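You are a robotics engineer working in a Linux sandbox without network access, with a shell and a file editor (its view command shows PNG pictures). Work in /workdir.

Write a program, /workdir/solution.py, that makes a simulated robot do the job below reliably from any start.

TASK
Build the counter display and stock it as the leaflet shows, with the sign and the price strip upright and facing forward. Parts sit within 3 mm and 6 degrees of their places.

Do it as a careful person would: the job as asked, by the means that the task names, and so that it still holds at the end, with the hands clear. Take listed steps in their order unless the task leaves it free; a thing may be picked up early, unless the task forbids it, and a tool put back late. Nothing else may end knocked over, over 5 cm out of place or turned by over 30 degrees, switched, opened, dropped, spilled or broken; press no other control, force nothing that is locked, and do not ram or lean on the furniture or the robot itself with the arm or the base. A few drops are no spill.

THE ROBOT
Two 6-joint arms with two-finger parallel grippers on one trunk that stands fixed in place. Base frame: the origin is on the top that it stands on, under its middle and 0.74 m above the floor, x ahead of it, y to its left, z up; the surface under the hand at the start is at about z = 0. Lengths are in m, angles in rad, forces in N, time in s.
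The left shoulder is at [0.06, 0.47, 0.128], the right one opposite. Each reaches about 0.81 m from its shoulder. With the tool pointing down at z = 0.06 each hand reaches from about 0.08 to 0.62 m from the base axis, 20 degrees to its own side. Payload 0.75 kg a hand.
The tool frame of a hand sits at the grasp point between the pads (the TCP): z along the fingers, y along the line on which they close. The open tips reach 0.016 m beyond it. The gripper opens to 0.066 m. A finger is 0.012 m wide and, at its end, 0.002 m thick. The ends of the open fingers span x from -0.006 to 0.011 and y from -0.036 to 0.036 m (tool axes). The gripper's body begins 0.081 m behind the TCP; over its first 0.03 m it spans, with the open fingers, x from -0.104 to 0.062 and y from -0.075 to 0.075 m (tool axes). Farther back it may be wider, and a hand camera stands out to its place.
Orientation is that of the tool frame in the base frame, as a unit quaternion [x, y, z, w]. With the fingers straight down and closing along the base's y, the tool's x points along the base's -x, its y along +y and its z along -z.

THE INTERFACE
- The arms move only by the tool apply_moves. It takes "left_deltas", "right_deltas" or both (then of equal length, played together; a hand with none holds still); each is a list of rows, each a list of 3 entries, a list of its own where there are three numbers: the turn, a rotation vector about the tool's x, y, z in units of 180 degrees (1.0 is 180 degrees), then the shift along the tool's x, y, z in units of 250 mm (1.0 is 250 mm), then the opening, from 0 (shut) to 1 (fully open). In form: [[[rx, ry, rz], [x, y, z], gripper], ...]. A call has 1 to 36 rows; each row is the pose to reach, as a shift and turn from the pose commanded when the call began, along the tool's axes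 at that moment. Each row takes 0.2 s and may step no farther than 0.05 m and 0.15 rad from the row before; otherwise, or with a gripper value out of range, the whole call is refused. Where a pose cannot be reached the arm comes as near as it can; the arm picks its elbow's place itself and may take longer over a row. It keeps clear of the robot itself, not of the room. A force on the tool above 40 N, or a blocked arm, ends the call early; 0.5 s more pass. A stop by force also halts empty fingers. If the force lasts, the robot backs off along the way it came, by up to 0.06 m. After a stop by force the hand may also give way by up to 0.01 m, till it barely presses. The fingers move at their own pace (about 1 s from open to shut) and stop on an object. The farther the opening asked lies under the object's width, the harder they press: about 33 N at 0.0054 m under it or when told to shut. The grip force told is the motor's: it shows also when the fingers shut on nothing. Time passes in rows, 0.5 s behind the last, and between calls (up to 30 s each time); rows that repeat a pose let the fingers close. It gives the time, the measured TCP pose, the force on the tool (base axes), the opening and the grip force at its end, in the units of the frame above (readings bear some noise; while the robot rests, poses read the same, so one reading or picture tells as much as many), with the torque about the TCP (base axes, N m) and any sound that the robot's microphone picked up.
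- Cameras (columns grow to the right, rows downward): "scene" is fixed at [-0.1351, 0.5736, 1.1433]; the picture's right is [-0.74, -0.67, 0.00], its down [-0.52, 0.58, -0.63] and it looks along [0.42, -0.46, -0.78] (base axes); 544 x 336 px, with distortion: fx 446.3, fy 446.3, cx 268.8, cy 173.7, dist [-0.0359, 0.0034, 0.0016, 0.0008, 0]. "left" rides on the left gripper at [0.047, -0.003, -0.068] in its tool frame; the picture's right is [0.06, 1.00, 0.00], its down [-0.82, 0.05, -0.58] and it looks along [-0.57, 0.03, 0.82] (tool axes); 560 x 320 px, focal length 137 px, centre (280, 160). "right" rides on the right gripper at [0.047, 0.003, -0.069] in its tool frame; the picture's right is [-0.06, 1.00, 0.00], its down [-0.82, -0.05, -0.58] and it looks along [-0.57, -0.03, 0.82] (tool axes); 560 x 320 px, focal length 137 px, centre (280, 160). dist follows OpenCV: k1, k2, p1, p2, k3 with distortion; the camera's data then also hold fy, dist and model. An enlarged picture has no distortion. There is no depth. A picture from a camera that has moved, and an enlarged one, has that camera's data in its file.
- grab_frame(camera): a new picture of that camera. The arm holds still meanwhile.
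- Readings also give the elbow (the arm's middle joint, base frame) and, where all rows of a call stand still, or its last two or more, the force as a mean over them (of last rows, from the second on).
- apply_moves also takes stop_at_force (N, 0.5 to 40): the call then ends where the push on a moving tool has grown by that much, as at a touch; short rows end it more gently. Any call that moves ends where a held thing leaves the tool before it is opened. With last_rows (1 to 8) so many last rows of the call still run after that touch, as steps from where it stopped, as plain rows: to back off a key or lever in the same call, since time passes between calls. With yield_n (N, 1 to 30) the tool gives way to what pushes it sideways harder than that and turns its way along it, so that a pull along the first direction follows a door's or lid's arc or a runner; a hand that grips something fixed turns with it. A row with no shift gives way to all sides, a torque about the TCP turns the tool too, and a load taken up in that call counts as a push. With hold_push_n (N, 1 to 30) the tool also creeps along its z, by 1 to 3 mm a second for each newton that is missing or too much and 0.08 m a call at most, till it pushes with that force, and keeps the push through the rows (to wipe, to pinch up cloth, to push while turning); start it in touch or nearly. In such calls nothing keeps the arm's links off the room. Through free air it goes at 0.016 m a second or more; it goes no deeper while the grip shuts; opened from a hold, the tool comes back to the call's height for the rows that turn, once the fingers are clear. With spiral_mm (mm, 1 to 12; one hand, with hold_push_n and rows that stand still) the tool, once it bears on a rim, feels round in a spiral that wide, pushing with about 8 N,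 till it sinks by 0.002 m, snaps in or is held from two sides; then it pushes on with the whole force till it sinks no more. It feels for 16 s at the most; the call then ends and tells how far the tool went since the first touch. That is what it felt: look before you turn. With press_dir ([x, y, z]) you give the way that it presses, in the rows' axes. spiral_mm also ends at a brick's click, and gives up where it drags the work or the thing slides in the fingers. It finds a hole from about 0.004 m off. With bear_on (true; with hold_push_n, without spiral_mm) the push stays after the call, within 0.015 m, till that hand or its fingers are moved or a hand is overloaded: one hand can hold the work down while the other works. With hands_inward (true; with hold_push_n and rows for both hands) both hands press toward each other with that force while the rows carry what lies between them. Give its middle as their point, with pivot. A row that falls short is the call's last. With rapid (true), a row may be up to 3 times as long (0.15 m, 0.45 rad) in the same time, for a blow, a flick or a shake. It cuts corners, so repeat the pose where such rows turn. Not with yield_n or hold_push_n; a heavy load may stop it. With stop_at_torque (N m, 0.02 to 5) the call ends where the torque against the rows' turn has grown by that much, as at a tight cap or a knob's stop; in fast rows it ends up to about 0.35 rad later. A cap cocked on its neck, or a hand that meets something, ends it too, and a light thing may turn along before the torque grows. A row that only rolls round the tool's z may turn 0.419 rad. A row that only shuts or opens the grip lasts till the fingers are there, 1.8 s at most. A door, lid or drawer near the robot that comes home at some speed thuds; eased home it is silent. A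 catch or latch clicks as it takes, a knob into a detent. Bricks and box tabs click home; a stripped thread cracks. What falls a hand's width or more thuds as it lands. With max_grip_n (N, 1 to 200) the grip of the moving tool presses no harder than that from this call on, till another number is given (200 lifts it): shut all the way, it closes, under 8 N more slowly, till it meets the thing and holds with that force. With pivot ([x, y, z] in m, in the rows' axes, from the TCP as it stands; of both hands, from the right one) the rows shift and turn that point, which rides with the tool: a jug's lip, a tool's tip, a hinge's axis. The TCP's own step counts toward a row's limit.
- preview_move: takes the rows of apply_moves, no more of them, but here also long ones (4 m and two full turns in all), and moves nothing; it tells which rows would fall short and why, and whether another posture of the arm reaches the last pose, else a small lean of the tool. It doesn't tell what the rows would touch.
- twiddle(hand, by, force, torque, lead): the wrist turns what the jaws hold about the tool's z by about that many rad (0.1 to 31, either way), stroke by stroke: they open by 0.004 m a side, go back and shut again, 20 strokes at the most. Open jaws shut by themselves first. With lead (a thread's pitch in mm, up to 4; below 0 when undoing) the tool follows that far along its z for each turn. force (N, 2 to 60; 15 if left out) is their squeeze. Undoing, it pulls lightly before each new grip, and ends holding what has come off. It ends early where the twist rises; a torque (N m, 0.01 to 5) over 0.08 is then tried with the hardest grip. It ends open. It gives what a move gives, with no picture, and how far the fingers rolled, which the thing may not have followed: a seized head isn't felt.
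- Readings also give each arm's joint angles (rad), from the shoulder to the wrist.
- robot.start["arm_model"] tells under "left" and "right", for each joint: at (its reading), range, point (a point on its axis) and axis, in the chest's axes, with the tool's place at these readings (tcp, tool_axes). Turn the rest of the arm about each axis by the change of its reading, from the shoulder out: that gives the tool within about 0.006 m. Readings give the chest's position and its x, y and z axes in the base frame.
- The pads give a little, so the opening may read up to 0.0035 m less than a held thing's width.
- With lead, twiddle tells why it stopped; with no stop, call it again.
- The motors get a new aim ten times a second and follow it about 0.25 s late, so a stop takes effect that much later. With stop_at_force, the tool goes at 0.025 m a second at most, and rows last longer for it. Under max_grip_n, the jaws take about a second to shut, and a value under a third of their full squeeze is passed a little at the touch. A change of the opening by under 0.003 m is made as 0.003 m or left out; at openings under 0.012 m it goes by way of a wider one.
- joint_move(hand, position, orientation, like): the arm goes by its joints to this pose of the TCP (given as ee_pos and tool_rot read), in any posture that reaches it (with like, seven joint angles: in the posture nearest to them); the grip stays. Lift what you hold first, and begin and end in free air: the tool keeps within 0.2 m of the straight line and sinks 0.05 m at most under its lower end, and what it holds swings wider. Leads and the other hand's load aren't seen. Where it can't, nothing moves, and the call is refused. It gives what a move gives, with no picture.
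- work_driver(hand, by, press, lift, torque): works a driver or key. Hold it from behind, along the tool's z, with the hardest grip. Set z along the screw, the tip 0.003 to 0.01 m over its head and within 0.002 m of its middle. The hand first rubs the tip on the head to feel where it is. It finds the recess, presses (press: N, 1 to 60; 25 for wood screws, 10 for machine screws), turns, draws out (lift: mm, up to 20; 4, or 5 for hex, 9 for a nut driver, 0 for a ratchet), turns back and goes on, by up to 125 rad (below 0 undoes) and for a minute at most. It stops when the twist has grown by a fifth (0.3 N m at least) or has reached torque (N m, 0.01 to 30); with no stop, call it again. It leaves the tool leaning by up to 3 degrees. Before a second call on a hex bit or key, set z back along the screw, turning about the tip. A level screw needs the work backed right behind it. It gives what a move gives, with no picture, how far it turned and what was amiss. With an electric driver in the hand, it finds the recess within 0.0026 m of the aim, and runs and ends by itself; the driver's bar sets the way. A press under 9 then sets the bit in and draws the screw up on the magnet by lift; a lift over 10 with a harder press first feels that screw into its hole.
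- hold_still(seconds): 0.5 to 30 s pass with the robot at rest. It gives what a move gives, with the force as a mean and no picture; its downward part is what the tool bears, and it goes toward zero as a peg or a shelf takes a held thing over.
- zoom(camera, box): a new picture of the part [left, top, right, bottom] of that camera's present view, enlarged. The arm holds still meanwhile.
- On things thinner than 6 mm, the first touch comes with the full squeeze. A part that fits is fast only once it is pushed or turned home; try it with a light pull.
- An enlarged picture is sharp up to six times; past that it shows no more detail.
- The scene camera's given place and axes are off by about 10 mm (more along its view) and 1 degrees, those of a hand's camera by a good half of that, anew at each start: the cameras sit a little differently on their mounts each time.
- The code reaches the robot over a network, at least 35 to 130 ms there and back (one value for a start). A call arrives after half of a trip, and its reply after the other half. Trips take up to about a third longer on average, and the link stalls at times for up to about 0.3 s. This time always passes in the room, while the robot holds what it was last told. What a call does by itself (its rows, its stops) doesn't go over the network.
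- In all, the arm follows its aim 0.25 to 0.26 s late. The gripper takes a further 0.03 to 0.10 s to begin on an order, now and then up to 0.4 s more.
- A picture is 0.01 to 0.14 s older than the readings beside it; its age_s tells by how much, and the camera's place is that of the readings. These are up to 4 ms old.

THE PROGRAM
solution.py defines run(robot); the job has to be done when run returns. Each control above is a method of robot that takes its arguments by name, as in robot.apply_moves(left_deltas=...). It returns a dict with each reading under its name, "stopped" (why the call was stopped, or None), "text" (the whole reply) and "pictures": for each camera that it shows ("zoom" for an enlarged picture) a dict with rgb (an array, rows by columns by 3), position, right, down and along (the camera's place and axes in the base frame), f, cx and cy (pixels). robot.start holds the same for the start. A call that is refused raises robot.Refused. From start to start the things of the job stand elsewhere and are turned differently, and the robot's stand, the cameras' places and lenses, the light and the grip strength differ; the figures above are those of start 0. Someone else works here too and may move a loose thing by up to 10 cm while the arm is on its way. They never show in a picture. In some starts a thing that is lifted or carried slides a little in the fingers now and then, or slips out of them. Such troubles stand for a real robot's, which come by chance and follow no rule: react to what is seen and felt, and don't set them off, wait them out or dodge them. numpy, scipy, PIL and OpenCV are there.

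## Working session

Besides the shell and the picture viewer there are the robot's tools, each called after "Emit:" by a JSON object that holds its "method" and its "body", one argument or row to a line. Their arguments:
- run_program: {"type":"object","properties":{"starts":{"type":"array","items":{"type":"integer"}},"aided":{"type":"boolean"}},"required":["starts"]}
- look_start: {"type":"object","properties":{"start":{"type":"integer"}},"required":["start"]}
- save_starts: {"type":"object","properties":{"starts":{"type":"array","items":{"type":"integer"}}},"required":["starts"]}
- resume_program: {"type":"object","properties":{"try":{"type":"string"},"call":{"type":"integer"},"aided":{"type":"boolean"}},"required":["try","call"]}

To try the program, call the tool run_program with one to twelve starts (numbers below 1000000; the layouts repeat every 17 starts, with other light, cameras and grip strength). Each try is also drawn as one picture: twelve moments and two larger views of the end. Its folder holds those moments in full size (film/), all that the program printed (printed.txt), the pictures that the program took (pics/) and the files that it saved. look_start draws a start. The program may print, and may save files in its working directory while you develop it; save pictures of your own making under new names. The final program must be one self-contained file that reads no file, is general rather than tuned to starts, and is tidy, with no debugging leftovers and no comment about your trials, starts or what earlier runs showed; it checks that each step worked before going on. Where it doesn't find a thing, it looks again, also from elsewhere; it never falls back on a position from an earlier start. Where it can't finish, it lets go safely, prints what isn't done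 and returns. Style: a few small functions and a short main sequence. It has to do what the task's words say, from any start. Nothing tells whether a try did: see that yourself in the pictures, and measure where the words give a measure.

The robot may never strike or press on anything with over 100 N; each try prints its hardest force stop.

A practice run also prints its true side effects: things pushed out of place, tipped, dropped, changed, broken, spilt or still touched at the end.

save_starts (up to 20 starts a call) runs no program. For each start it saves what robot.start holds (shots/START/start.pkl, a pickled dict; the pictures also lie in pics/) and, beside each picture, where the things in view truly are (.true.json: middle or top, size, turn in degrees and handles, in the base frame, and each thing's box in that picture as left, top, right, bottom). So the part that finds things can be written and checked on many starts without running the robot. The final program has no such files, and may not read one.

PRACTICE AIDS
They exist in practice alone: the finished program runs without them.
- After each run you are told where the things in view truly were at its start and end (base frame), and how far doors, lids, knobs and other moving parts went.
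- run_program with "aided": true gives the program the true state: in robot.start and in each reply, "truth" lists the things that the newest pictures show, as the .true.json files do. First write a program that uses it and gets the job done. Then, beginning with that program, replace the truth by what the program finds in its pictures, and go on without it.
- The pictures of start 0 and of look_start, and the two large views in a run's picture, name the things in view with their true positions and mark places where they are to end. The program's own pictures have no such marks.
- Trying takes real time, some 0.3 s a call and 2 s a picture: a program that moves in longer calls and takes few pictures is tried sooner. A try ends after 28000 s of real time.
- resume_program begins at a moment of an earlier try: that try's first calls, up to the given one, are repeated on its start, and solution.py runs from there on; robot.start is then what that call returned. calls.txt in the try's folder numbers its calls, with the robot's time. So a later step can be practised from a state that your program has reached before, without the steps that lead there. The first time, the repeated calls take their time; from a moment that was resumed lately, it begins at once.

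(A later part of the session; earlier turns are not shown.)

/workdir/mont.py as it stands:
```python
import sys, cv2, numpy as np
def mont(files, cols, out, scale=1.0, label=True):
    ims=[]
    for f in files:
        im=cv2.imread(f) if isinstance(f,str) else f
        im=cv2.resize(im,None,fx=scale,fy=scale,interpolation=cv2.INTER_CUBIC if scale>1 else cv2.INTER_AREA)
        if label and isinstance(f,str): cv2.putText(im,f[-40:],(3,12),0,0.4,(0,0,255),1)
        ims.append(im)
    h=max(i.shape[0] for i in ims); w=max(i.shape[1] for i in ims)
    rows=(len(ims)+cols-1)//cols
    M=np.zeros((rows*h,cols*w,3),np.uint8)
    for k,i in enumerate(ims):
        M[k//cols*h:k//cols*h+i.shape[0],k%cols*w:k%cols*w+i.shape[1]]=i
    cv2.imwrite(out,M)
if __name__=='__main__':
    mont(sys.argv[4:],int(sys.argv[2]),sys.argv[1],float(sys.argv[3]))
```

Emit:
{"method": "run_program", "body": {
  "starts": [2,3,4,5,8,10,12,14,15,16],
  "aided": true
}}

```text
start 2: the program ran to its end; ended at 1694 s after 964 calls; force stops 0; side effects: none; picture: runs/019_start2/film.png
truly, at the start (base frame, m): stepped side middle [0.301, 0.311, 0.076], turned 0.0 degrees; stepped side middle [0.371, 0.311, 0.076], turned 0.0 degrees; blue header sign middle [0.441, 0.315, 0.047], turned -90.0 degrees; yellow price strip middle [0.241, 0.315, 0.022], turned -90.0 degrees; white step board middle [0.254, -0.292, 0.007], turned -98.0 degrees; green step board middle [0.362, -0.247, 0.007], turned -93.0 degrees; red balm jar middle [0.053, -0.268, 0.017], turned 117.0 degrees; sealed spray middle [0.558, -0.013, 0.039], turned 83.0 degrees; orange balm jar middle [0.36, -0.47, 0.017], turned 11.0 degrees; sealed spray middle [0.429, -0.397, 0.039], turned 155.0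 degrees; teal balm jar middle [0.086, -0.163, 0.017], turned 97.0 degrees; sealed spray middle [0.151, -0.045, 0.039], turned -164.0 degrees; purple balm jar middle [0.451, -0.216, 0.017], turned 5.0 degrees; sealed spray middle [0.481, 0.037, 0.039], turned -147.0 degrees; display plinth middle [0.316, 0.03, 0.01], turned -90.0 degrees; display leaflet middle [0.594, -0.275, 0.133], turned -89.0 degrees
truly, at the end (base frame, m): stepped side middle [0.328, -0.075, 0.078], turned -90.0 degrees; stepped side middle [0.327, 0.135, 0.078], turned -90.0 degrees; blue header sign middle [0.377, 0.03, 0.153], turned -90.0 degrees; yellow price strip middle [0.252, 0.029, 0.024], turned -90.0 degrees; white step board middle [0.293, 0.031, 0.049], turned -90.0 degrees; green step board middle [0.341, 0.031, 0.089], turned 90.0 degrees; red balm jar middle [0.292, 0.106, 0.064], turned -22.0 degrees; sealed spray middle [0.341, 0.006, 0.126], turned 172.0 degrees; orange balm jar middle [0.293, 0.057, 0.064], turned -150.0 degrees; sealed spray middle [0.34, -0.044, 0.126], turned -57.0 degrees; teal balm jar middle [0.293, 0.007, 0.064], turned -59.0 degrees; sealed spray middle [0.34, 0.106, 0.126], turned 105.0 degrees; purple balm jar middle [0.293, -0.043, 0.064], turned 40.0 degrees; sealed spray middle [0.341, 0.055, 0.126], turned -17.0 degrees; spindle middle [0.436, 0.65, 0.048], turned 90.0 degrees; blue coupling middle [0.311, -0.662, 0.008], turned 90.0 degrees
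Trouble: the left hand does not get down to the right side
Trouble: the left hand does not get down to the spray
Trouble: the teal jar is not where it was

start 3: the program ran to its end; ended at 1645 s after 884 calls; force stops 0; side effects: none; picture: runs/019_start3/film.png
truly, at the start (base frame, m): stepped side middle [0.251, 0.361, 0.076], turned 0.0 degrees; stepped side middle [0.321, 0.361, 0.076], turned 0.0 degrees; blue header sign middle [0.391, 0.365, 0.047], turned -90.0 degrees; yellow price strip middle [0.191, 0.365, 0.022], turned -90.0 degrees; white step board middle [0.04, -0.195, 0.007], turned 101.0 degrees; green step board middle [0.256, -0.2, 0.007], turned -88.0 degrees; red balm jar middle [0.389, -0.008, 0.017], turned 35.0 degrees; sealed spray middle [0.396, 0.182, 0.039], turned -56.0 degrees; orange balm jar middle [0.409, 0.061, 0.017], turned 157.0 degrees; sealed spray middle [0.149, -0.137, 0.039], turned 172.0 degrees; teal balm jar middle [0.376, -0.287, 0.017], turned -30.0 degrees; sealed spray middle [0.381, -0.391, 0.039], turned -71.0 degrees; purple balm jar middle [0.249, -0.374, 0.017], turned -151.0 degrees; sealed spray middle [0.171, -0.214, 0.039], turned -34.0 degrees; display plinth middle [0.266, 0.08, 0.01], turned -90.0 degrees; display leaflet middle [0.533, -0.223, 0.133], turned -90.0 degrees
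truly, at the end (base frame, m): stepped side middle [0.278, -0.025, 0.078], turned -90.0 degrees; stepped side middle [0.278, 0.185, 0.078], turned -90.0 degrees; blue header sign middle [0.327, 0.079, 0.153], turned -90.0 degrees; yellow price strip middle [0.202, 0.08, 0.024], turned -90.0 degrees; white step board middle [0.243, 0.081, 0.049], turned 90.0 degrees; green step board middle [0.293, 0.08, 0.089], turned 90.0 degrees; red balm jar middle [0.244, 0.156, 0.064], turned 148.0 degrees; sealed spray middle [0.293, 0.154, 0.126], turned 90.0 degrees; orange balm jar middle [0.244, 0.106, 0.064], turned -45.0 degrees; sealed spray middle [0.294, 0.105, 0.126], turned 31.0 degrees; teal balm jar middle [0.244, 0.057, 0.064], turned 108.0 degrees; sealed spray middle [0.294, 0.005, 0.126], turned 73.0 degrees; purple balm jar middle [0.244, 0.006, 0.064], turned 68.0 degrees; sealed spray middle [0.294, 0.055, 0.126], turned -166.0 degrees; blue coupling middle [0.261, -0.612, 0.008], turned 90.0 degrees; spindle middle [0.386, 0.7, 0.048], turned 90.0 degrees
Trouble: the white board is not where it was
Trouble: the white board is not where it was
Trouble: the green board is not where it was

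start 4: the program ran to its end; ended at 664 s after 306 calls; force stops 0; side effects: display side is still touched; picture: runs/019_start4/film.png
truly, at the start (base frame, m): stepped side middle [0.351, 0.211, 0.076], turned 0.0 degrees; stepped side middle [0.421, 0.211, 0.076], turned 0.0 degrees; blue header sign middle [0.491, 0.215, 0.047], turned -90.0 degrees; yellow price strip middle [0.291, 0.215, 0.022], turned -90.0 degrees; white step board middle [0.22, -0.371, 0.007], turned 118.0 degrees; green step board middle [0.35, -0.351, 0.007], turned -89.0 degrees; red balm jar middle [0.497, -0.102, 0.017], turned 94.0 degrees; sealed spray middle [0.461, -0.315, 0.039], turned -71.0 degrees; orange balm jar middle [0.561, 0.075, 0.017], turned -52.0 degrees; sealed spray middle [0.162, -0.171, 0.039], turned 55.0 degrees; teal balm jar middle [0.476, -0.538, 0.017], turned 114.0 degrees; sealed spray middle [0.465, -0.372, 0.039], turned 14.0 degrees; purple balm jar middle [0.487, -0.237, 0.017], turned 168.0 degrees; sealed spray middle [0.479, -0.428, 0.039], turned -142.0 degrees; display plinth middle [0.366, -0.07, 0.01], turned -90.0 degrees; display leaflet middle [0.631, -0.42, 0.133], turned -91.0 degrees
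truly, at the end (base frame, m): stepped side middle [0.261, -0.488, 0.325], turned -91.0 degrees; stepped side middle [0.377, 0.032, 0.078], turned -89.0 degrees; blue header sign middle [0.491, 0.215, 0.047], turned -90.0 degrees; yellow price strip middle [0.303, -0.074, 0.024], turned -89.0 degrees; white step board middle [0.22, -0.371, 0.007], turned 118.0 degrees; green step board middle [0.35, -0.351, 0.007], turned -89.0 degrees; red balm jar middle [0.497, -0.102, 0.017], turned 94.0 degrees; sealed spray middle [0.461, -0.315, 0.039], turned -71.0 degrees; orange balm jar middle [0.561, 0.075, 0.017], turned -52.0 degrees; sealed spray middle [0.162, -0.171, 0.039], turned 55.0 degrees; teal balm jar middle [0.476, -0.538, 0.017], turned 114.0 degrees; sealed spray middle [0.465, -0.372, 0.039], turned 14.0 degrees; purple balm jar middle [0.487, -0.237, 0.017], turned 168.0 degrees; sealed spray middle [0.479, -0.428, 0.039], turned -142.0 degrees; green crossbar middle [0.386, 0.58, 0.008], turned -86.0 degrees; white plunger middle [0.296, 0.67, 0.018], turned 90.0 degrees
Trouble: the right side can not be set down as it is held
Trouble: the right side can not be set down as it is held
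Trouble: the right side can not be set down as it is held
Trouble: the right side can not be set down as it is held
Trouble: the right side can not be set down as it is held
Trouble: the right side can not be set down as it is held
Not done: the right side is not in its place.
Not done: the white board is not in its place.
Not done: the green board is not in its place.
Not done: the sign is not in its place.
Not done: the spray is not in its place.
Not done: the spray is not in its place.
Not done: the spray is not in its place.
Not done: the spray is not in its place.
Not done: the red jar is not in its place.
Not done: the orange jar is not in its place.
Not done: the teal jar is not in its place.
Not done: the purple jar is not in its place.

start 5: the program ran to its end; ended at 1427 s after 759 calls; force stops 0; side effects: none; picture: runs/019_start5/film.png
truly, at the start (base frame, m): stepped side middle [0.301, 0.311, 0.076], turned 0.0 degrees; stepped side middle [0.371, 0.311, 0.076], turned 0.0 degrees; blue header sign middle [0.441, 0.315, 0.047], turned -90.0 degrees; yellow price strip middle [0.241, 0.315, 0.022], turned -90.0 degrees; white step board middle [0.228, -0.301, 0.007], turned -77.0 degrees; green step board middle [0.329, -0.25, 0.007], turned -85.0 degrees; red balm jar middle [0.386, -0.446, 0.017], turned 161.0 degrees; sealed spray middle [0.099, 0.021, 0.039], turned 112.0 degrees; orange balm jar middle [0.509, 0.109, 0.017], turned -7.0 degrees; sealed spray middle [0.453, -0.071, 0.039], turned -133.0 degrees; teal balm jar middle [0.128, -0.262, 0.017], turned -40.0 degrees; sealed spray middle [0.487, 0.045, 0.039], turned 16.0 degrees; purple balm jar middle [0.404, -0.266, 0.017], turned -166.0 degrees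; sealed spray middle [0.586, 0.052, 0.039], turned -62.0 degrees; display plinth middle [0.316, 0.03, 0.01], turned -90.0 degrees; display leaflet middle [0.549, -0.329, 0.133], turned -88.0 degrees
truly, at the end (base frame, m): stepped side middle [0.329, -0.077, 0.078], turned -90.0 degrees; stepped side middle [0.328, 0.133, 0.078], turned -90.0 degrees; blue header sign middle [0.378, 0.027, 0.153], turned -90.0 degrees; yellow price strip middle [0.253, 0.028, 0.024], turned -90.0 degrees; white step board middle [0.293, 0.028, 0.049], turned -90.0 degrees; green step board middle [0.343, 0.028, 0.089], turned 90.0 degrees; red balm jar middle [0.294, 0.102, 0.064], turned -71.0 degrees; sealed spray middle [0.344, 0.103, 0.126], turned -141.0 degrees; orange balm jar middle [0.294, 0.052, 0.064], turned 123.0 degrees; sealed spray middle [0.345, -0.047, 0.126], turned -121.0 degrees; teal balm jar middle [0.294, 0.002, 0.064], turned 155.0 degrees; sealed spray middle [0.344, 0.054, 0.126], turned 140.0 degrees; purple balm jar middle [0.295, -0.048, 0.064], turned -99.0 degrees; sealed spray middle [0.344, 0.003, 0.126], turned 20.0 degrees; blue coupling middle [0.311, -0.662, 0.008], turned 90.0 degrees; black plug middle [0.421, -0.665, 0.007], turned 90.0 degrees

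start 8: the program ran to its end; ended at 1371 s after 775 calls; force stops 0; side effects: none; picture: runs/019_start8/film.png
truly, at the start (base frame, m): stepped side middle [0.301, 0.361, 0.076], turned 0.0 degrees; stepped side middle [0.371, 0.361, 0.076], turned 0.0 degrees; blue header sign middle [0.441, 0.365, 0.047], turned -90.0 degrees; yellow price strip middle [0.241, 0.365, 0.022], turned -90.0 degrees; white step board middle [0.124, -0.186, 0.007], turned -38.0 degrees; green step board middle [0.291, -0.21, 0.007], turned -92.0 degrees; red balm jar middle [0.26, -0.368, 0.017], turned -171.0 degrees; sealed spray middle [0.575, 0.062, 0.039], turned 120.0 degrees; orange balm jar middle [0.493, 0.018, 0.017], turned -79.0 degrees; sealed spray middle [0.451, 0.14, 0.039], turned -108.0 degrees; teal balm jar middle [0.355, -0.379, 0.017], turned -12.0 degrees; sealed spray middle [0.422, -0.133, 0.039], turned -179.0 degrees; purple balm jar middle [0.141, 0.129, 0.017], turned -138.0 degrees; sealed spray middle [0.452, -0.336, 0.039], turned 27.0 degrees; display plinth middle [0.316, 0.08, 0.01], turned -90.0 degrees; display leaflet middle [0.597, -0.247, 0.133], turned -91.0 degrees
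truly, at the end (base frame, m): stepped side middle [0.327, -0.025, 0.078], turned -90.0 degrees; stepped side middle [0.328, 0.185, 0.078], turned -90.0 degrees; blue header sign middle [0.377, 0.078, 0.153], turned -90.0 degrees; yellow price strip middle [0.252, 0.081, 0.024], turned -90.0 degrees; white step board middle [0.292, 0.08, 0.049], turned -90.0 degrees; green step board middle [0.343, 0.08, 0.089], turned -90.0 degrees; red balm jar middle [0.293, 0.155, 0.064], turned 122.0 degrees; sealed spray middle [0.342, 0.104, 0.126], turned -112.0 degrees; orange balm jar middle [0.292, 0.105, 0.064], turned 84.0 degrees; sealed spray middle [0.342, 0.155, 0.126], turned -7.0 degrees; teal balm jar middle [0.291, 0.056, 0.064], turned 173.0 degrees; sealed spray middle [0.342, 0.055, 0.126], turned -141.0 degrees; purple balm jar middle [0.291, 0.005, 0.064], turned 18.0 degrees; sealed spray middle [0.343, 0.005, 0.126], turned 144.0 degrees; blue coupling middle [0.311, -0.612, 0.008], turned 90.0 degrees; black plug middle [0.421, -0.615, 0.007], turned 90.0 degrees
Trouble: the white board is not where it was
Trouble: the orange jar can not be set down as it is held
Trouble: the orange jar can not be set down as it is held

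start 10: the program ran to its end; ended at 1250 s after 664 calls; force stops 0; side effects: none; picture: runs/019_start10/film.png
truly, at the start (base frame, m): stepped side middle [0.301, 0.261, 0.076], turned 0.0 degrees; stepped side middle [0.371, 0.261, 0.076], turned 0.0 degrees; blue header sign middle [0.441, 0.265, 0.047], turned -90.0 degrees; yellow price strip middle [0.241, 0.265, 0.022], turned -90.0 degrees; white step board middle [0.07, -0.284, 0.007], turned 129.0 degrees; green step board middle [0.286, -0.331, 0.007], turned -94.0 degrees; red balm jar middle [0.364, -0.34, 0.017], turned -98.0 degrees; sealed spray middle [0.452, 0.062, 0.039], turned 11.0 degrees; orange balm jar middle [0.124, -0.015, 0.017], turned -15.0 degrees; sealed spray middle [0.515, -0.054, 0.039], turned -19.0 degrees; teal balm jar middle [0.32, -0.504, 0.017], turned -33.0 degrees; sealed spray middle [0.182, -0.05, 0.039], turned -102.0 degrees; purple balm jar middle [0.445, -0.155, 0.017], turned 60.0 degrees; sealed spray middle [0.418, -0.225, 0.039], turned -84.0 degrees; display plinth middle [0.316, -0.02, 0.01], turned -90.0 degrees; display leaflet middle [0.597, -0.347, 0.133], turned -90.0 degrees
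truly, at the end (base frame, m): stepped side middle [0.327, -0.125, 0.078], turned -90.0 degrees; stepped side middle [0.327, 0.085, 0.078], turned -90.0 degrees; blue header sign middle [0.377, -0.021, 0.153], turned -90.0 degrees; yellow price strip middle [0.252, -0.02, 0.024], turned -90.0 degrees; white step board middle [0.292, -0.02, 0.049], turned -90.0 degrees; green step board middle [0.342, -0.021, 0.089], turned -90.0 degrees; red balm jar middle [0.293, 0.055, 0.064], turned 89.0 degrees; sealed spray middle [0.342, 0.053, 0.126], turned 97.0 degrees; orange balm jar middle [0.292, 0.006, 0.064], turned -108.0 degrees; sealed spray middle [0.342, -0.047, 0.126], turned -53.0 degrees; teal balm jar middle [0.292, -0.046, 0.064], turned 159.0 degrees; sealed spray middle [0.343, 0.004, 0.126], turned -168.0 degrees; purple balm jar middle [0.292, -0.095, 0.064], turned 7.0 degrees; sealed spray middle [0.343, -0.097, 0.126], turned -130.0 degrees; spindle middle [0.436, 0.6, 0.048], turned 90.0 degrees; green crossbar middle [0.336, 0.63, 0.008], turned -86.0 degrees

start 12: the program ran to its end; ended at 1461 s after 897 calls; force stops 0; side effects: none; picture: runs/019_start12/film.png
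truly, at the start (base frame, m): stepped side middle [0.301, 0.261, 0.076], turned 0.0 degrees; stepped side middle [0.371, 0.261, 0.076], turned 0.0 degrees; blue header sign middle [0.441, 0.265, 0.047], turned -90.0 degrees; yellow price strip middle [0.241, 0.265, 0.022], turned -90.0 degrees; white step board middle [0.095, -0.174, 0.007], turned 77.0 degrees; green step board middle [0.306, -0.29, 0.007], turned -87.0 degrees; red balm jar middle [0.404, -0.389, 0.017], turned -2.0 degrees; sealed spray middle [0.498, 0.006, 0.039], turned -83.0 degrees; orange balm jar middle [0.191, 0.058, 0.017], turned -101.0 degrees; sealed spray middle [0.563, 0.032, 0.039], turned 151.0 degrees; teal balm jar middle [0.44, -0.46, 0.017], turned -75.0 degrees; sealed spray middle [0.441, -0.009, 0.039], turned -76.0 degrees; purple balm jar middle [0.43, -0.276, 0.017], turned -15.0 degrees; sealed spray middle [0.227, -0.405, 0.039], turned 69.0 degrees; display plinth middle [0.316, -0.02, 0.01], turned -90.0 degrees; display leaflet middle [0.585, -0.29, 0.133], turned -89.0 degrees
truly, at the end (base frame, m): stepped side middle [0.336, -0.122, 0.078], turned -88.0 degrees; stepped side middle [0.33, 0.088, 0.078], turned -88.0 degrees; blue header sign middle [0.383, -0.015, 0.153], turned -88.0 degrees; yellow price strip middle [0.258, -0.019, 0.024], turned -88.0 degrees; white step board middle [0.298, -0.017, 0.049], turned -88.0 degrees; green step board middle [0.348, -0.016, 0.089], turned -88.0 degrees; red balm jar middle [0.297, 0.058, 0.064], turned 141.0 degrees; sealed spray middle [0.35, -0.041, 0.126], turned -8.0 degrees; orange balm jar middle [0.298, 0.008, 0.064], turned -175.0 degrees; sealed spray middle [0.348, 0.009, 0.126], turned -131.0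 degrees; teal balm jar middle [0.3, -0.042, 0.064], turned 32.0 degrees; sealed spray middle [0.347, 0.058, 0.126], turned -52.0 degrees; purple balm jar middle [0.301, -0.092, 0.064], turned 38.0 degrees; sealed spray middle [0.35, -0.09, 0.126], turned -70.0 degrees; spindle middle [0.436, 0.6, 0.048], turned 90.0 degrees; green crossbar middle [0.336, 0.63, 0.008], turned -86.0 degrees

start 14: the program ran to its end; ended at 1212 s after 649 calls; force stops 0; side effects: none; picture: runs/019_start14/film.png
truly, at the start (base frame, m): stepped side middle [0.351, 0.311, 0.076], turned 0.0 degrees; stepped side middle [0.421, 0.311, 0.076], turned 0.0 degrees; blue header sign middle [0.491, 0.315, 0.047], turned -90.0 degrees; yellow price strip middle [0.291, 0.315, 0.022], turned -90.0 degrees; white step board middle [0.23, -0.275, 0.007], turned -93.0 degrees; green step board middle [0.142, -0.189, 0.007], turned 89.0 degrees; red balm jar middle [0.375, -0.226, 0.017], turned -10.0 degrees; sealed spray middle [0.316, -0.168, 0.039], turned -6.0 degrees; orange balm jar middle [0.312, -0.331, 0.017], turned -121.0 degrees; sealed spray middle [0.514, 0.113, 0.039], turned -46.0 degrees; teal balm jar middle [0.383, -0.364, 0.017], turned 81.0 degrees; sealed spray middle [0.509, 0.043, 0.039], turned 106.0 degrees; purple balm jar middle [0.431, -0.15, 0.017], turned 70.0 degrees; sealed spray middle [0.455, -0.235, 0.039], turned 121.0 degrees; display plinth middle [0.366, 0.03, 0.01], turned -90.0 degrees; display leaflet middle [0.641, -0.295, 0.133], turned -89.0 degrees
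truly, at the end (base frame, m): stepped side middle [0.378, -0.074, 0.078], turned -90.0 degrees; stepped side middle [0.378, 0.136, 0.078], turned -90.0 degrees; blue header sign middle [0.427, 0.03, 0.153], turned -90.0 degrees; yellow price strip middle [0.302, 0.031, 0.024], turned -90.0 degrees; white step board middle [0.343, 0.031, 0.049], turned -90.0 degrees; green step board middle [0.392, 0.031, 0.089], turned 90.0 degrees; red balm jar middle [0.343, 0.107, 0.064], turned 49.0 degrees; sealed spray middle [0.393, 0.007, 0.126], turned 78.0 degrees; orange balm jar middle [0.343, 0.057, 0.064], turned 78.0 degrees; sealed spray middle [0.393, 0.106, 0.126], turned 45.0 degrees; teal balm jar middle [0.343, 0.007, 0.064], turned -100.0 degrees; sealed spray middle [0.393, 0.055, 0.126], turned -112.0 degrees; purple balm jar middle [0.343, -0.043, 0.064], turned 15.0 degrees; sealed spray middle [0.393, -0.043, 0.126], turned -167.0 degrees; blue coupling middle [0.361, -0.662, 0.008], turned 90.0 degrees; spindle middle [0.486, 0.65, 0.048], turned 90.0 degrees

start 15: the program ran to its end; ended at 1251 s after 722 calls; force stops 0; side effects: none; picture: runs/019_start15/film.png
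truly, at the start (base frame, m): stepped side middle [0.301, 0.261, 0.076], turned 0.0 degrees; stepped side middle [0.371, 0.261, 0.076], turned 0.0 degrees; blue header sign middle [0.441, 0.265, 0.047], turned -90.0 degrees; yellow price strip middle [0.241, 0.265, 0.022], turned -90.0 degrees; white step board middle [0.23, -0.301, 0.007], turned -94.0 degrees; green step board middle [0.316, -0.299, 0.007], turned -87.0 degrees; red balm jar middle [0.404, -0.267, 0.017], turned 18.0 degrees; sealed spray middle [0.487, 0.031, 0.039], turned -160.0 degrees; orange balm jar middle [0.416, -0.409, 0.017], turned -11.0 degrees; sealed spray middle [0.153, -0.259, 0.039], turned -73.0 degrees; teal balm jar middle [0.361, -0.478, 0.017], turned -117.0 degrees; sealed spray middle [0.389, -0.352, 0.039], turned -2.0 degrees; purple balm jar middle [0.089, -0.207, 0.017], turned 134.0 degrees; sealed spray middle [0.438, -0.118, 0.039], turned 137.0 degrees; display plinth middle [0.316, -0.02, 0.01], turned -90.0 degrees; display leaflet middle [0.587, -0.32, 0.133], turned -90.0 degrees
truly, at the end (base frame, m): stepped side middle [0.331, -0.125, 0.078], turned -89.0 degrees; stepped side middle [0.328, 0.085, 0.078], turned -89.0 degrees; blue header sign middle [0.38, -0.02, 0.153], turned -89.0 degrees; yellow price strip middle [0.254, -0.02, 0.024], turned -89.0 degrees; white step board middle [0.294, -0.02, 0.049], turned 91.0 degrees; green step board middle [0.344, -0.019, 0.089], turned 91.0 degrees; red balm jar middle [0.294, 0.055, 0.064], turned 61.0 degrees; sealed spray middle [0.344, 0.055, 0.126], turned -98.0 degrees; orange balm jar middle [0.295, 0.005, 0.064], turned 121.0 degrees; sealed spray middle [0.346, -0.044, 0.126], turned 138.0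 degrees; teal balm jar middle [0.296, -0.045, 0.064], turned 43.0 degrees; sealed spray middle [0.347, -0.095, 0.126], turned 148.0 degrees; purple balm jar middle [0.297, -0.095, 0.064], turned -26.0 degrees; sealed spray middle [0.345, 0.006, 0.126], turned 77.0 degrees; spindle middle [0.436, 0.6, 0.048], turned 90.0 degrees; green crossbar middle [0.336, 0.63, 0.008], turned -86.0 degrees

start 16: the program ran to its end; ended at 1151 s after 670 calls; force stops 0; side effects: none; picture: runs/019_start16/film.png
truly, at the start (base frame, m): stepped side middle [0.301, 0.361, 0.076], turned 0.0 degrees; stepped side middle [0.371, 0.361, 0.076], turned 0.0 degrees; blue header sign middle [0.441, 0.365, 0.047], turned -90.0 degrees; yellow price strip middle [0.241, 0.365, 0.022], turned -90.0 degrees; white step board middle [0.204, -0.212, 0.007], turned -74.0 degrees; green step board middle [0.306, -0.2, 0.007], turned -88.0 degrees; red balm jar middle [0.172, -0.046, 0.017], turned -161.0 degrees; sealed spray middle [0.499, 0.051, 0.039], turned 90.0 degrees; orange balm jar middle [0.176, 0.114, 0.017], turned 100.0 degrees; sealed spray middle [0.437, -0.056, 0.039], turned 151.0 degrees; teal balm jar middle [0.42, -0.258, 0.017], turned 152.0 degrees; sealed spray middle [0.404, -0.194, 0.039], turned 100.0 degrees; purple balm jar middle [0.426, -0.329, 0.017], turned -45.0 degrees; sealed spray middle [0.38, -0.093, 0.039], turned 68.0 degrees; display plinth middle [0.316, 0.08, 0.01], turned -90.0 degrees; display leaflet middle [0.583, -0.211, 0.133], turned -92.0 degrees
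truly, at the end (base frame, m): stepped side middle [0.329, -0.025, 0.078], turned -90.0 degrees; stepped side middle [0.328, 0.185, 0.078], turned -90.0 degrees; blue header sign middle [0.379, 0.078, 0.153], turned -90.0 degrees; yellow price strip middle [0.253, 0.079, 0.024], turned -90.0 degrees; white step board middle [0.294, 0.08, 0.049], turned 90.0 degrees; green step board middle [0.343, 0.08, 0.089], turned 90.0 degrees; red balm jar middle [0.294, 0.155, 0.064], turned -93.0 degrees; sealed spray middle [0.343, 0.156, 0.126], turned 171.0 degrees; orange balm jar middle [0.294, 0.106, 0.064], turned 16.0 degrees; sealed spray middle [0.344, 0.105, 0.126], turned 91.0 degrees; teal balm jar middle [0.295, 0.055, 0.064], turned -82.0 degrees; sealed spray middle [0.344, 0.006, 0.126], turned -179.0 degrees; purple balm jar middle [0.295, 0.005, 0.064], turned 88.0 degrees; sealed spray middle [0.344, 0.056, 0.126], turned 40.0 degrees; blue coupling middle [0.311, -0.612, 0.008], turned 90.0 degrees; spindle middle [0.436, 0.7, 0.048], turned 90.0 degrees
```

```bash
cd /workdir && cat lg.sh && ./lg.sh 019_start4 "== right side" 70 200
```

```text
#!/bin/bash
# lg.sh run_start pattern-from [n] [width]
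grep -v '#0\|#1\|seek\|  at \|truth\|  off\|^ *[0-9]* cal\|held [1-9]' runs/$1/log.txt | sed 's/right side/R/g; s/left side/L/g; s/white board/W/g; s/green board/G/g; s/price strip/strip/g; s/plinth/P/g' | grep -A${3:-30} -m1 -- "$2" | cut -c1-${4:-170}
```

```bash
cd /workdir && for s in 2 3 8; do echo "--- $s"; grep -n -B7 -A1 "Trouble" runs/019_start$s/log.txt | grep -v truth | cut -c1-200; done
```

```text
--- 2
95- 271 == spray left 0.39 direct 0.39 tilt -40 [ 0.  0. 28.] None
96- 281 == spray left 0.22 direct 0.22 tilt -30 [ 0.  0. 28.] None
97- 283 == right side left 0.71 direct 0.71 tilt -30 [ 8.  0. 60.] None
98- 298 pick look 0.92 [-1.3 -0.0 0.1 | 0.0 0.0 -0.3]
99- 298       #001pick
100- 300 pick look 0.93 [-0.1 0.0 0.1 | -0.0 0.0 0.0]
101- 300       #002pick
102: 302 Trouble: the left hand does not get down to the right side
--
373- 918 left 0.85 [0.5 -0.3 0.5 | -0.5 -0.1 0.0]
374- 918       #064fit
375- 920 == spray left 0.98 direct 0.98 tilt -40 [ 0.  0. 28.] None
376- 935 pick look 0.69 [0.4 1.1 -0.3 | 0.0 0.1 0.6]
377- 935       #065pick
378- 936 pick look 0.69 [0.3 0.0 -0.3 | 0.0 0.0 -7.9]
379- 936       #066pick
380: 938 Trouble: the left hand does not get down to the spray
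--
523-1399       #098fit
524-1399 heights 0.8 1.2 [-0.7 -0.7 1.0 | -0.6 0.3 -0.1]
525-1407 left 0.89 [0.2 0.9 0.7 | -0.5 -0.3 0.0]
526-1407       #099fit
527-1409 == teal jar right 0.2 direct 0.2 tilt -30 [ 0.  0. 25.] None
528-1420 pick look 0.01 [0.0 0.0 0.0 | -0.0 0.0 0.0]
529-1420       #100pick
530:1420 Trouble: the teal jar is not where it was
--- 3
131- 378       #013fit
132- 378 heights -0.1 0.1 [-0.0 -0.0 -0.0 | -0.1 0.1 -0.1]
133- 384 left 0.83 [-0.0 -0.0 0.0 | 0.1 0.1 -0.2]
134- 384       #014fit
135- 390 == white board right 5.41 direct inf tilt 35 [ 0.  0. 13.] [0.174 0.051 0.   ]
136- 405 pick look 0.29 [1.2 -0.6 -0.2 | -0.0 0.0 -0.2]
137- 405       #015pick
138: 405 Trouble: the white board is not where it was
--
190- 506   at orange jar (array([ 0.143, -0.019,  0.016]), 'up 1.00')
191- 506   at teal jar (array([ 0.11 , -0.367,  0.016]), 'up 1.00')
192- 506   at purple jar (array([-0.017, -0.455,  0.017]), 'up 1.00')
193- 506   leaflet [ 0.168 -0.305]
194- 513 == white board right 5.37 direct inf tilt 35 [ 0.  0. 13.] [0.181 0.043 0.   ]
195- 533 pick look 0.31 [-0.5 -0.9 -0.8 | -0.0 -0.0 -0.2]
196- 533       #017pick
197: 533 Trouble: the white board is not where it was
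--
327- 732 left 0.95 [-0.6 -0.3 0.4 | -0.0 -0.0 0.1]
328- 732       #032fit
329- 732 == green board right 1.59 direct 1.59 tilt 15 [ 0.  0. 10.] None
330- 741 pick look 0.92 [0.2 0.4 0.1 | 0.1 -0.0 -0.1]
331- 741       #033pick
332- 743 pick look 0.0 [0.0 1.1 0.0 | 0.0 0.0 -1.4]
333- 743       #034pick
334: 743 Trouble: the green board is not where it was
--- 8
125- 380       #013fit
126- 380 heights 0.0 0.2 [0.4 0.3 0.1 | 0.0 -0.1 0.0]
127- 387 left 0.89 [0.3 0.4 0.1 | 0.1 -0.1 0.0]
128- 387       #014fit
129- 387 == white board right 0.7 direct 0.7 tilt -15 [ 0.  0. 11.] None
130- 397 pick look 0.01 [-2.5 0.0 0.0 | 0.0 -0.0 0.7]
131- 397       #015pick
132: 397 Trouble: the white board is not where it was
--
391-1087 pick look 0.56 [0.1 -0.9 0.2 | -0.0 -0.0 0.0]
392-1087       #082pick
393-1088 pick look 0.56 [0.0 0.1 0.1 | -0.0 0.0 0.6]
394-1088       #083pick
395-1091 grip 0.0348 [3.2 0.2 0.9 | -0.1 0.1 -0.3]
396-1093   held 0 [1.1 0.3 -2.3 | -0.3 4.7 0.0] orange jar 0.60 
397-1093       #084fit
398:1093 Trouble: the orange jar can not be set down as it is held
--
415-1155       #085survey
416-1156    seek teal jar 0.3 0.77 [ 0.315 -0.374  0.001]
417-1156    seek purple jar 0.3 0.97 [0.127 0.146 0.   ]
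418-1157   at orange jar (array([-0.055,  0.41 ,  0.323]), 'up 0.72')
419-1157   at teal jar (array([ 0.038, -0.459,  0.014]), 'up 1.00')
420-1157   at purple jar (array([-0.176,  0.05 ,  0.016]), 'up 1.00')
421-1157   leaflet [ 0.181 -0.327]
422:1157 Trouble: the orange jar can not be set down as it is held
```

```bash
cd /workdir && ./lg.sh 019_start4 "== R" 40 200; echo; ./lg.sh 019_start8 "== orange jar" 3 200; grep -n -A32 "^1087 pick look" runs/019_start8/log.txt | grep -v "truth\|seek" | cut -c1-180; grep -A40 "^1157 Trouble" runs/019_start8/log.txt | grep -v "truth\|seek\|  at " | cut -c1-180
```

```text
 304 == R right 1.36 direct 1.36 tilt 65 [-3.  0. 50.] None
 325 pick look 0.88 [-0.7 1.2 -0.2 | 0.1 0.0 0.1]
 326 pick look 0.93 [0.8 -0.2 -0.1 | 0.0 0.0 -0.1]
 329 grip 0.0051 [1.1 0.6 -0.4 | -0.0 0.1 0.0]
 331   held 0 [2.5 0.4 -2.0 | -0.4 -0.9 -0.2] R 0.10 
 332 Trouble: the R can not be set down as it is held
 379   leaflet [ 0.165 -0.347]
 379 Trouble: the R can not be set down as it is held
 434   leaflet [ 0.16  -0.348]
 434 Trouble: the R can not be set down as it is held
 502   leaflet [ 0.16  -0.348]
 502 Trouble: the R can not be set down as it is held
 559   leaflet [ 0.161 -0.348]
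 559 Trouble: the R can not be set down as it is held
 617   leaflet [ 0.16  -0.348]
 618 == L left 0.04 direct 0.04 tilt -15 [ 8.  0. 60.] None
 628 pick look 0.87 [-1.2 0.5 0.1 | 0.0 0.0 -0.2]
 629 pick look 0.96 [0.0 -0.1 0.0 | 0.0 0.0 -0.0]
 631 grip 0.0051 [-0.5 -0.8 1.3 | 0.1 0.0 -0.1]
 633   held 0 [0.9 0.2 0.3 | 0.1 -0.0 0.1] L 0.82 
 639   held 0 [-0.5 0.0 -0.8 | 0.1 0.1 -0.1] L 0.83 
 650   held 0 [-0.3 -0.4 -1.1 | -0.3 0.1 -0.1] L 0.84  P 0.69 [0.6 -0.3 0.0 | 0.0 -0.0 0.1]
 650 heights 16.5 17.4 [-1.9 0.4 16.9 | 0.0 0.6 -0.0]
 652 peck [-1.2 0.9 0.4 | 0.1 0.1 0.0] [-1.1 1.1 -4.7 | 0.2 0.2 0.1]
 656   held 0 [0.1 -0.2 -0.1 | 0.0 -0.0 0.0] L 0.81  P 0.75 [-0.1 -0.1 0.0 | 0.0 -0.0 0.0]
 656 heights -0.1 0.1 [0.5 0.1 0.0 | -0.1 0.1 -0.0]
 666 left 0.9 [0.5 -0.1 0.1 | -0.2 0.1 -0.1]
 666 == strip left 1.62 direct 1.62 tilt -20 [ 0.  0. 34.] None
 687 pick look 0.8 [-2.4 -1.5 0.1 | 0.0 -0.0 -1.7]
 690 pick look 0.99 [0.2 -0.1 0.1 | -0.0 0.0 -0.1]
 692 grip 0.003 [0.1 -0.1 -0.7 | 0.1 0.2 0.1]
 694   held 0 [0.1 1.4 0.4 | -2.0 0.0 -0.0] strip 0.98 
 701   held 0 [0.0 -2.7 1.0 | 1.3 0.0 -0.1] strip 0.96 
 720   held 0 [-0.6 1.0 -2.2 | 0.8 0.8 -0.0] strip 0.87  P 0.82 [0.4 -0.4 0.0 | -0.0 0.0 -0.2] L 0.86 
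 720 heights 20.0 22.8 [-2.7 1.0 21.4 | 0.9 0.7 0.5]
 723 peck [0.3 0.5 2.1 | 0.1 -0.2 0.0] [1.7 -0.4 -0.2 | -0.2 -0.3 0.1]
 726 peck [0.9 0.5 3.8 | 0.3 -0.1 -0.3] [0.8 -0.5 -0.5 | -0.1 -0.1 -0.1]
 728 peck [1.1 -0.2 3.7 | -0.1 -0.2 0.0] [0.6 -0.4 -0.3 | -0.3 -0.3 -0.2]
 731   held 0 [0.1 0.3 0.2 | 0.5 -0.1 0.0] strip 0.91  P 0.94 [-0.6 0.0 0.0 | -0.0 0.0 0.0] L 0.84 
 731 heights 14.1 14.3 [1.3 -0.4 14.2 | 0.0 -0.2 -0.2]
 734 peck [-0.4 1.2 2.2 | 0.3 0.0 -0.1] [-0.9 0.9 -4.5 | 0.2 -0.1 -0.2]

 241 == orange jar left 2.36 direct 2.36 tilt 50 [ 0.  0. 25.] None
 250 == red jar right 1.77 direct 1.77 tilt -40 [ 0.  0. 25.] None
 259 == spray right 0.33 direct 0.33 tilt -30 [ 0.  0. 28.] None
 265 == spray right 0.33 direct 0.33 tilt -30 [ 0.  0. 28.] None
391:1087 pick look 0.56 [0.1 -0.9 0.2 | -0.0 -0.0 0.0]
392-1087       #082pick
393-1088 pick look 0.56 [0.0 0.1 0.1 | -0.0 0.0 0.6]
394-1088       #083pick
395-1091 grip 0.0348 [3.2 0.2 0.9 | -0.1 0.1 -0.3]
396-1093   held 0 [1.1 0.3 -2.3 | -0.3 4.7 0.0] orange jar 0.60 
397-1093       #084fit
398-1093 Trouble: the orange jar can not be set down as it is held
415-1155       #085survey
418-1157   at orange jar (array([-0.055,  0.41 ,  0.323]), 'up 0.72')
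419-1157   at teal jar (array([ 0.038, -0.459,  0.014]), 'up 1.00')
420-1157   at purple jar (array([-0.176,  0.05 ,  0.016]), 'up 1.00')
421-1157   leaflet [ 0.181 -0.327]
422-1157 Trouble: the orange jar can not be set down as it is held
1157 Trouble: the orange jar can not be set down as it is held
1214       #086survey
1216   leaflet [ 0.176 -0.324]
1224   held 0 [-0.2 0.1 0.1 | 0.1 -0.2 -0.1] orange jar 0.57 
1224   held 1 [-0.3 0.0 0.1 | 0.1 -0.2 -0.0] orange jar 0.57 
1224   held 2 [-0.2 0.1 0.1 | 0.1 -0.2 -0.1] orange jar 0.57 
1225   held 3 [-0.3 0.1 0.1 | 0.1 -0.2 -0.1] orange jar 0.57 
1225   held 4 [-0.2 0.1 0.1 | 0.1 -0.3 -0.1] orange jar 0.56 
1225   held 5 [-0.3 0.0 0.1 | 0.1 -0.2 -0.1] orange jar 0.57 
1225   held 6 [-0.2 0.1 0.1 | 0.2 -0.3 -0.0] orange jar 0.57 
1225   held 7 [8.0 0.0 -14.3 | -0.1 -0.3 0.0] orange jar 0.18 
1225   held 8 [-0.4 0.0 0.2 | 0.1 -0.2 -0.1] orange jar 0.54 
1225   held 9 [-0.2 0.0 0.1 | 0.1 -0.2 -0.0] orange jar 0.57 
1225   held 10 [-11.3 2.0 2.2 | 0.9 -1.4 -0.1] orange jar 0.29 
1225   held 11 [-0.2 0.0 0.1 | 0.1 -0.2 -0.0] orange jar 0.58 
1225       #087fit
1241   held 0 [-1.8 0.3 3.6 | 0.3 -3.6 0.1] orange jar 0.57  plinth 0.65 [0.2 -0.4 -0.0 | 0.0 0.0 -0.1] right side 0.82  left side 0.80  white board 0.44  green board 0.87  price s
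1242   held 1 [-1.8 0.3 3.6 | 0.3 -3.6 0.1] orange jar 0.56 
1242   held 2 [-1.8 0.3 3.6 | 0.3 -3.6 0.0] orange jar 0.55 
1243   held 3 [-1.8 0.3 3.6 | 0.3 -3.6 0.1] orange jar 0.57 
```

```bash
cd /workdir && cat show.py; cat off.py | head -60; python3 - 019_start 3:015 3:017 3:033 3:034 2:002 2:066 < show.py
```

```text
"""python3 - run pattern... < show.py : draws the saved fits into tmp/show.jpg"""
import sys
exec(open('off.py').read())
ims=[]
for pat in sys.argv[2:]:
    st,pat=pat.split(':') if ':' in pat else ('',pat)
    pat,sel=pat.split('.') if '.' in pat else (pat,None)
    path=sorted(glob.glob('runs/%s%s/%s*.pkl'%(sys.argv[1],st,pat)))[0]
    c,views,sought=load(path)
    for k,v in enumerate(views):
        if sel and str(k) not in sel: continue
        im=dev_draw(c,v,sought or c.bodies()); cv2.putText(im,'%s:%s.%d'%(st,pat,k),(5,30),0,1,(255,0,255),2); ims.append(im)
cols=2 if len(ims)<7 else 3
while len(ims)%cols: ims.append(ims[0]*0)
im=np.vstack([np.hstack(ims[k:k+cols]) for k in range(0,len(ims),cols)])
sc=min(1,1600/im.shape[1],1400/im.shape[0])
cv2.imwrite('tmp/show.jpg',cv2.resize(im,None,fx=sc,fy=sc,interpolation=cv2.INTER_AREA))
"""offline helpers: exec(open('off.py').read())"""
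import glob,json,time
from mont import mont
exec(open('solution.py').read())
class Stub:
    def __init__(s): s.plinth=Body(None,PLINTH); s.things=parts_of_display()
    bodies=Cell.bodies
def load(path):
    d=pickle.load(open(glob.glob(path)[0],'rb')); c=Stub(); all_=[c.plinth,*c.things]
    for b,T in zip(all_,d['poses']): b.put(T)
    cams={}; views=[]
    for v in d['views']:
        views.append(View(dict(rgb=cv2.imdecode(v['png'],1),f=v['f'],cx=v['c'][0],cy=v['c'][1]),cams.setdefault(v['cam'],Body(v['T'])),v['white'],v['balls']))
    return c,views,[all_[k] for k in d['sought']]
def rectify(v,F,ur,vr,res,grid=0.005):
    us=np.arange(ur[0],ur[1],res); vs=np.arange(vr[1],vr[0],-res)
    X=apply(F,np.stack(np.broadcast_arrays(us[None,:],0,vs[:,None]),-1)); uv=(v.project(X)[0]-0.5).astype(np.float32)
    im=cv2.remap(v.rgb,uv[...,0],uv[...,1],cv2.INTER_CUBIC)[...,::-1].copy(); g=im.copy()
    for u in np.arange(np.ceil(ur[0]/grid)*grid,ur[1],grid):
        x=int(round((u-ur[0])/res)); cv2.line(g,(x,0),(x,len(vs)),(255,0,0),1); cv2.putText(im,'%d'%round(u*1000),(x+2,12),0,0.4,(0,0,255),1)
    for w in np.arange(np.ceil(vr[0]/grid)*grid,vr[1],grid):
        y=int(round((vr[1]-w)/res)); cv2.line(g,(0,y),(len(us),y),(255,0,0),1); cv2.putText(im,'%d'%round(w*1000),(2,y-2),0,0.4,(0,0,255),1)
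    return cv2.addWeighted(im,0.75,g,0.25,0)
def load_survey(path):
    d=pickle.load(open(glob.glob(path)[0],'rb')); c,views,_=load(path)
    for t in c.things: t.put(None)
    c.truth=d['truth']; c.bases=d['base']
    P=[t for t in c.truth if t['name']=='display plinth'][0]
    c.W=c.plinth.T @ inv(pose((*P['centre'][:2], 0), rz((P['yaw'] + 90) * DEG)))
    return c,views
def load_job(path, fixtures_from=None):
    """a Builder in the state of a saved fit (no robot)"""
    run=path.split('/')[1]; n=int(run.split('start')[1])
    class R: pass
    r=R(); r.start=pickle.load(open('shots/%d/start.pkl'%(n%17),'rb')); job=Builder(r); job.unseen=False
    s=pickle.load(open('runs/%s/000survey.pkl'%run,'rb')); d=pickle.load(open(glob.glob(path)[0],'rb'))
    for a,e in zip(job.arms,s['errors']): a.set_errors(e)
    for b,T in zip([job.plinth,*job.things],d['poses']): b.put(T); b.found=T is not None
    for t,done in zip(job.things,d['done']): t.done=done
    shapes={'leaflet':LEAFLET,'next':NEIGHBOURS,'leaflet end':LEAFLET,'far leaflet':LEAFLET,'pole':POLE,'left':ARM_BASE,'right':ARM_BASE,'rack':RACK}
    job.fixtures={k:Body(T,shapes[k]) for k,T in d['fixtures'].items()}
    return job
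```

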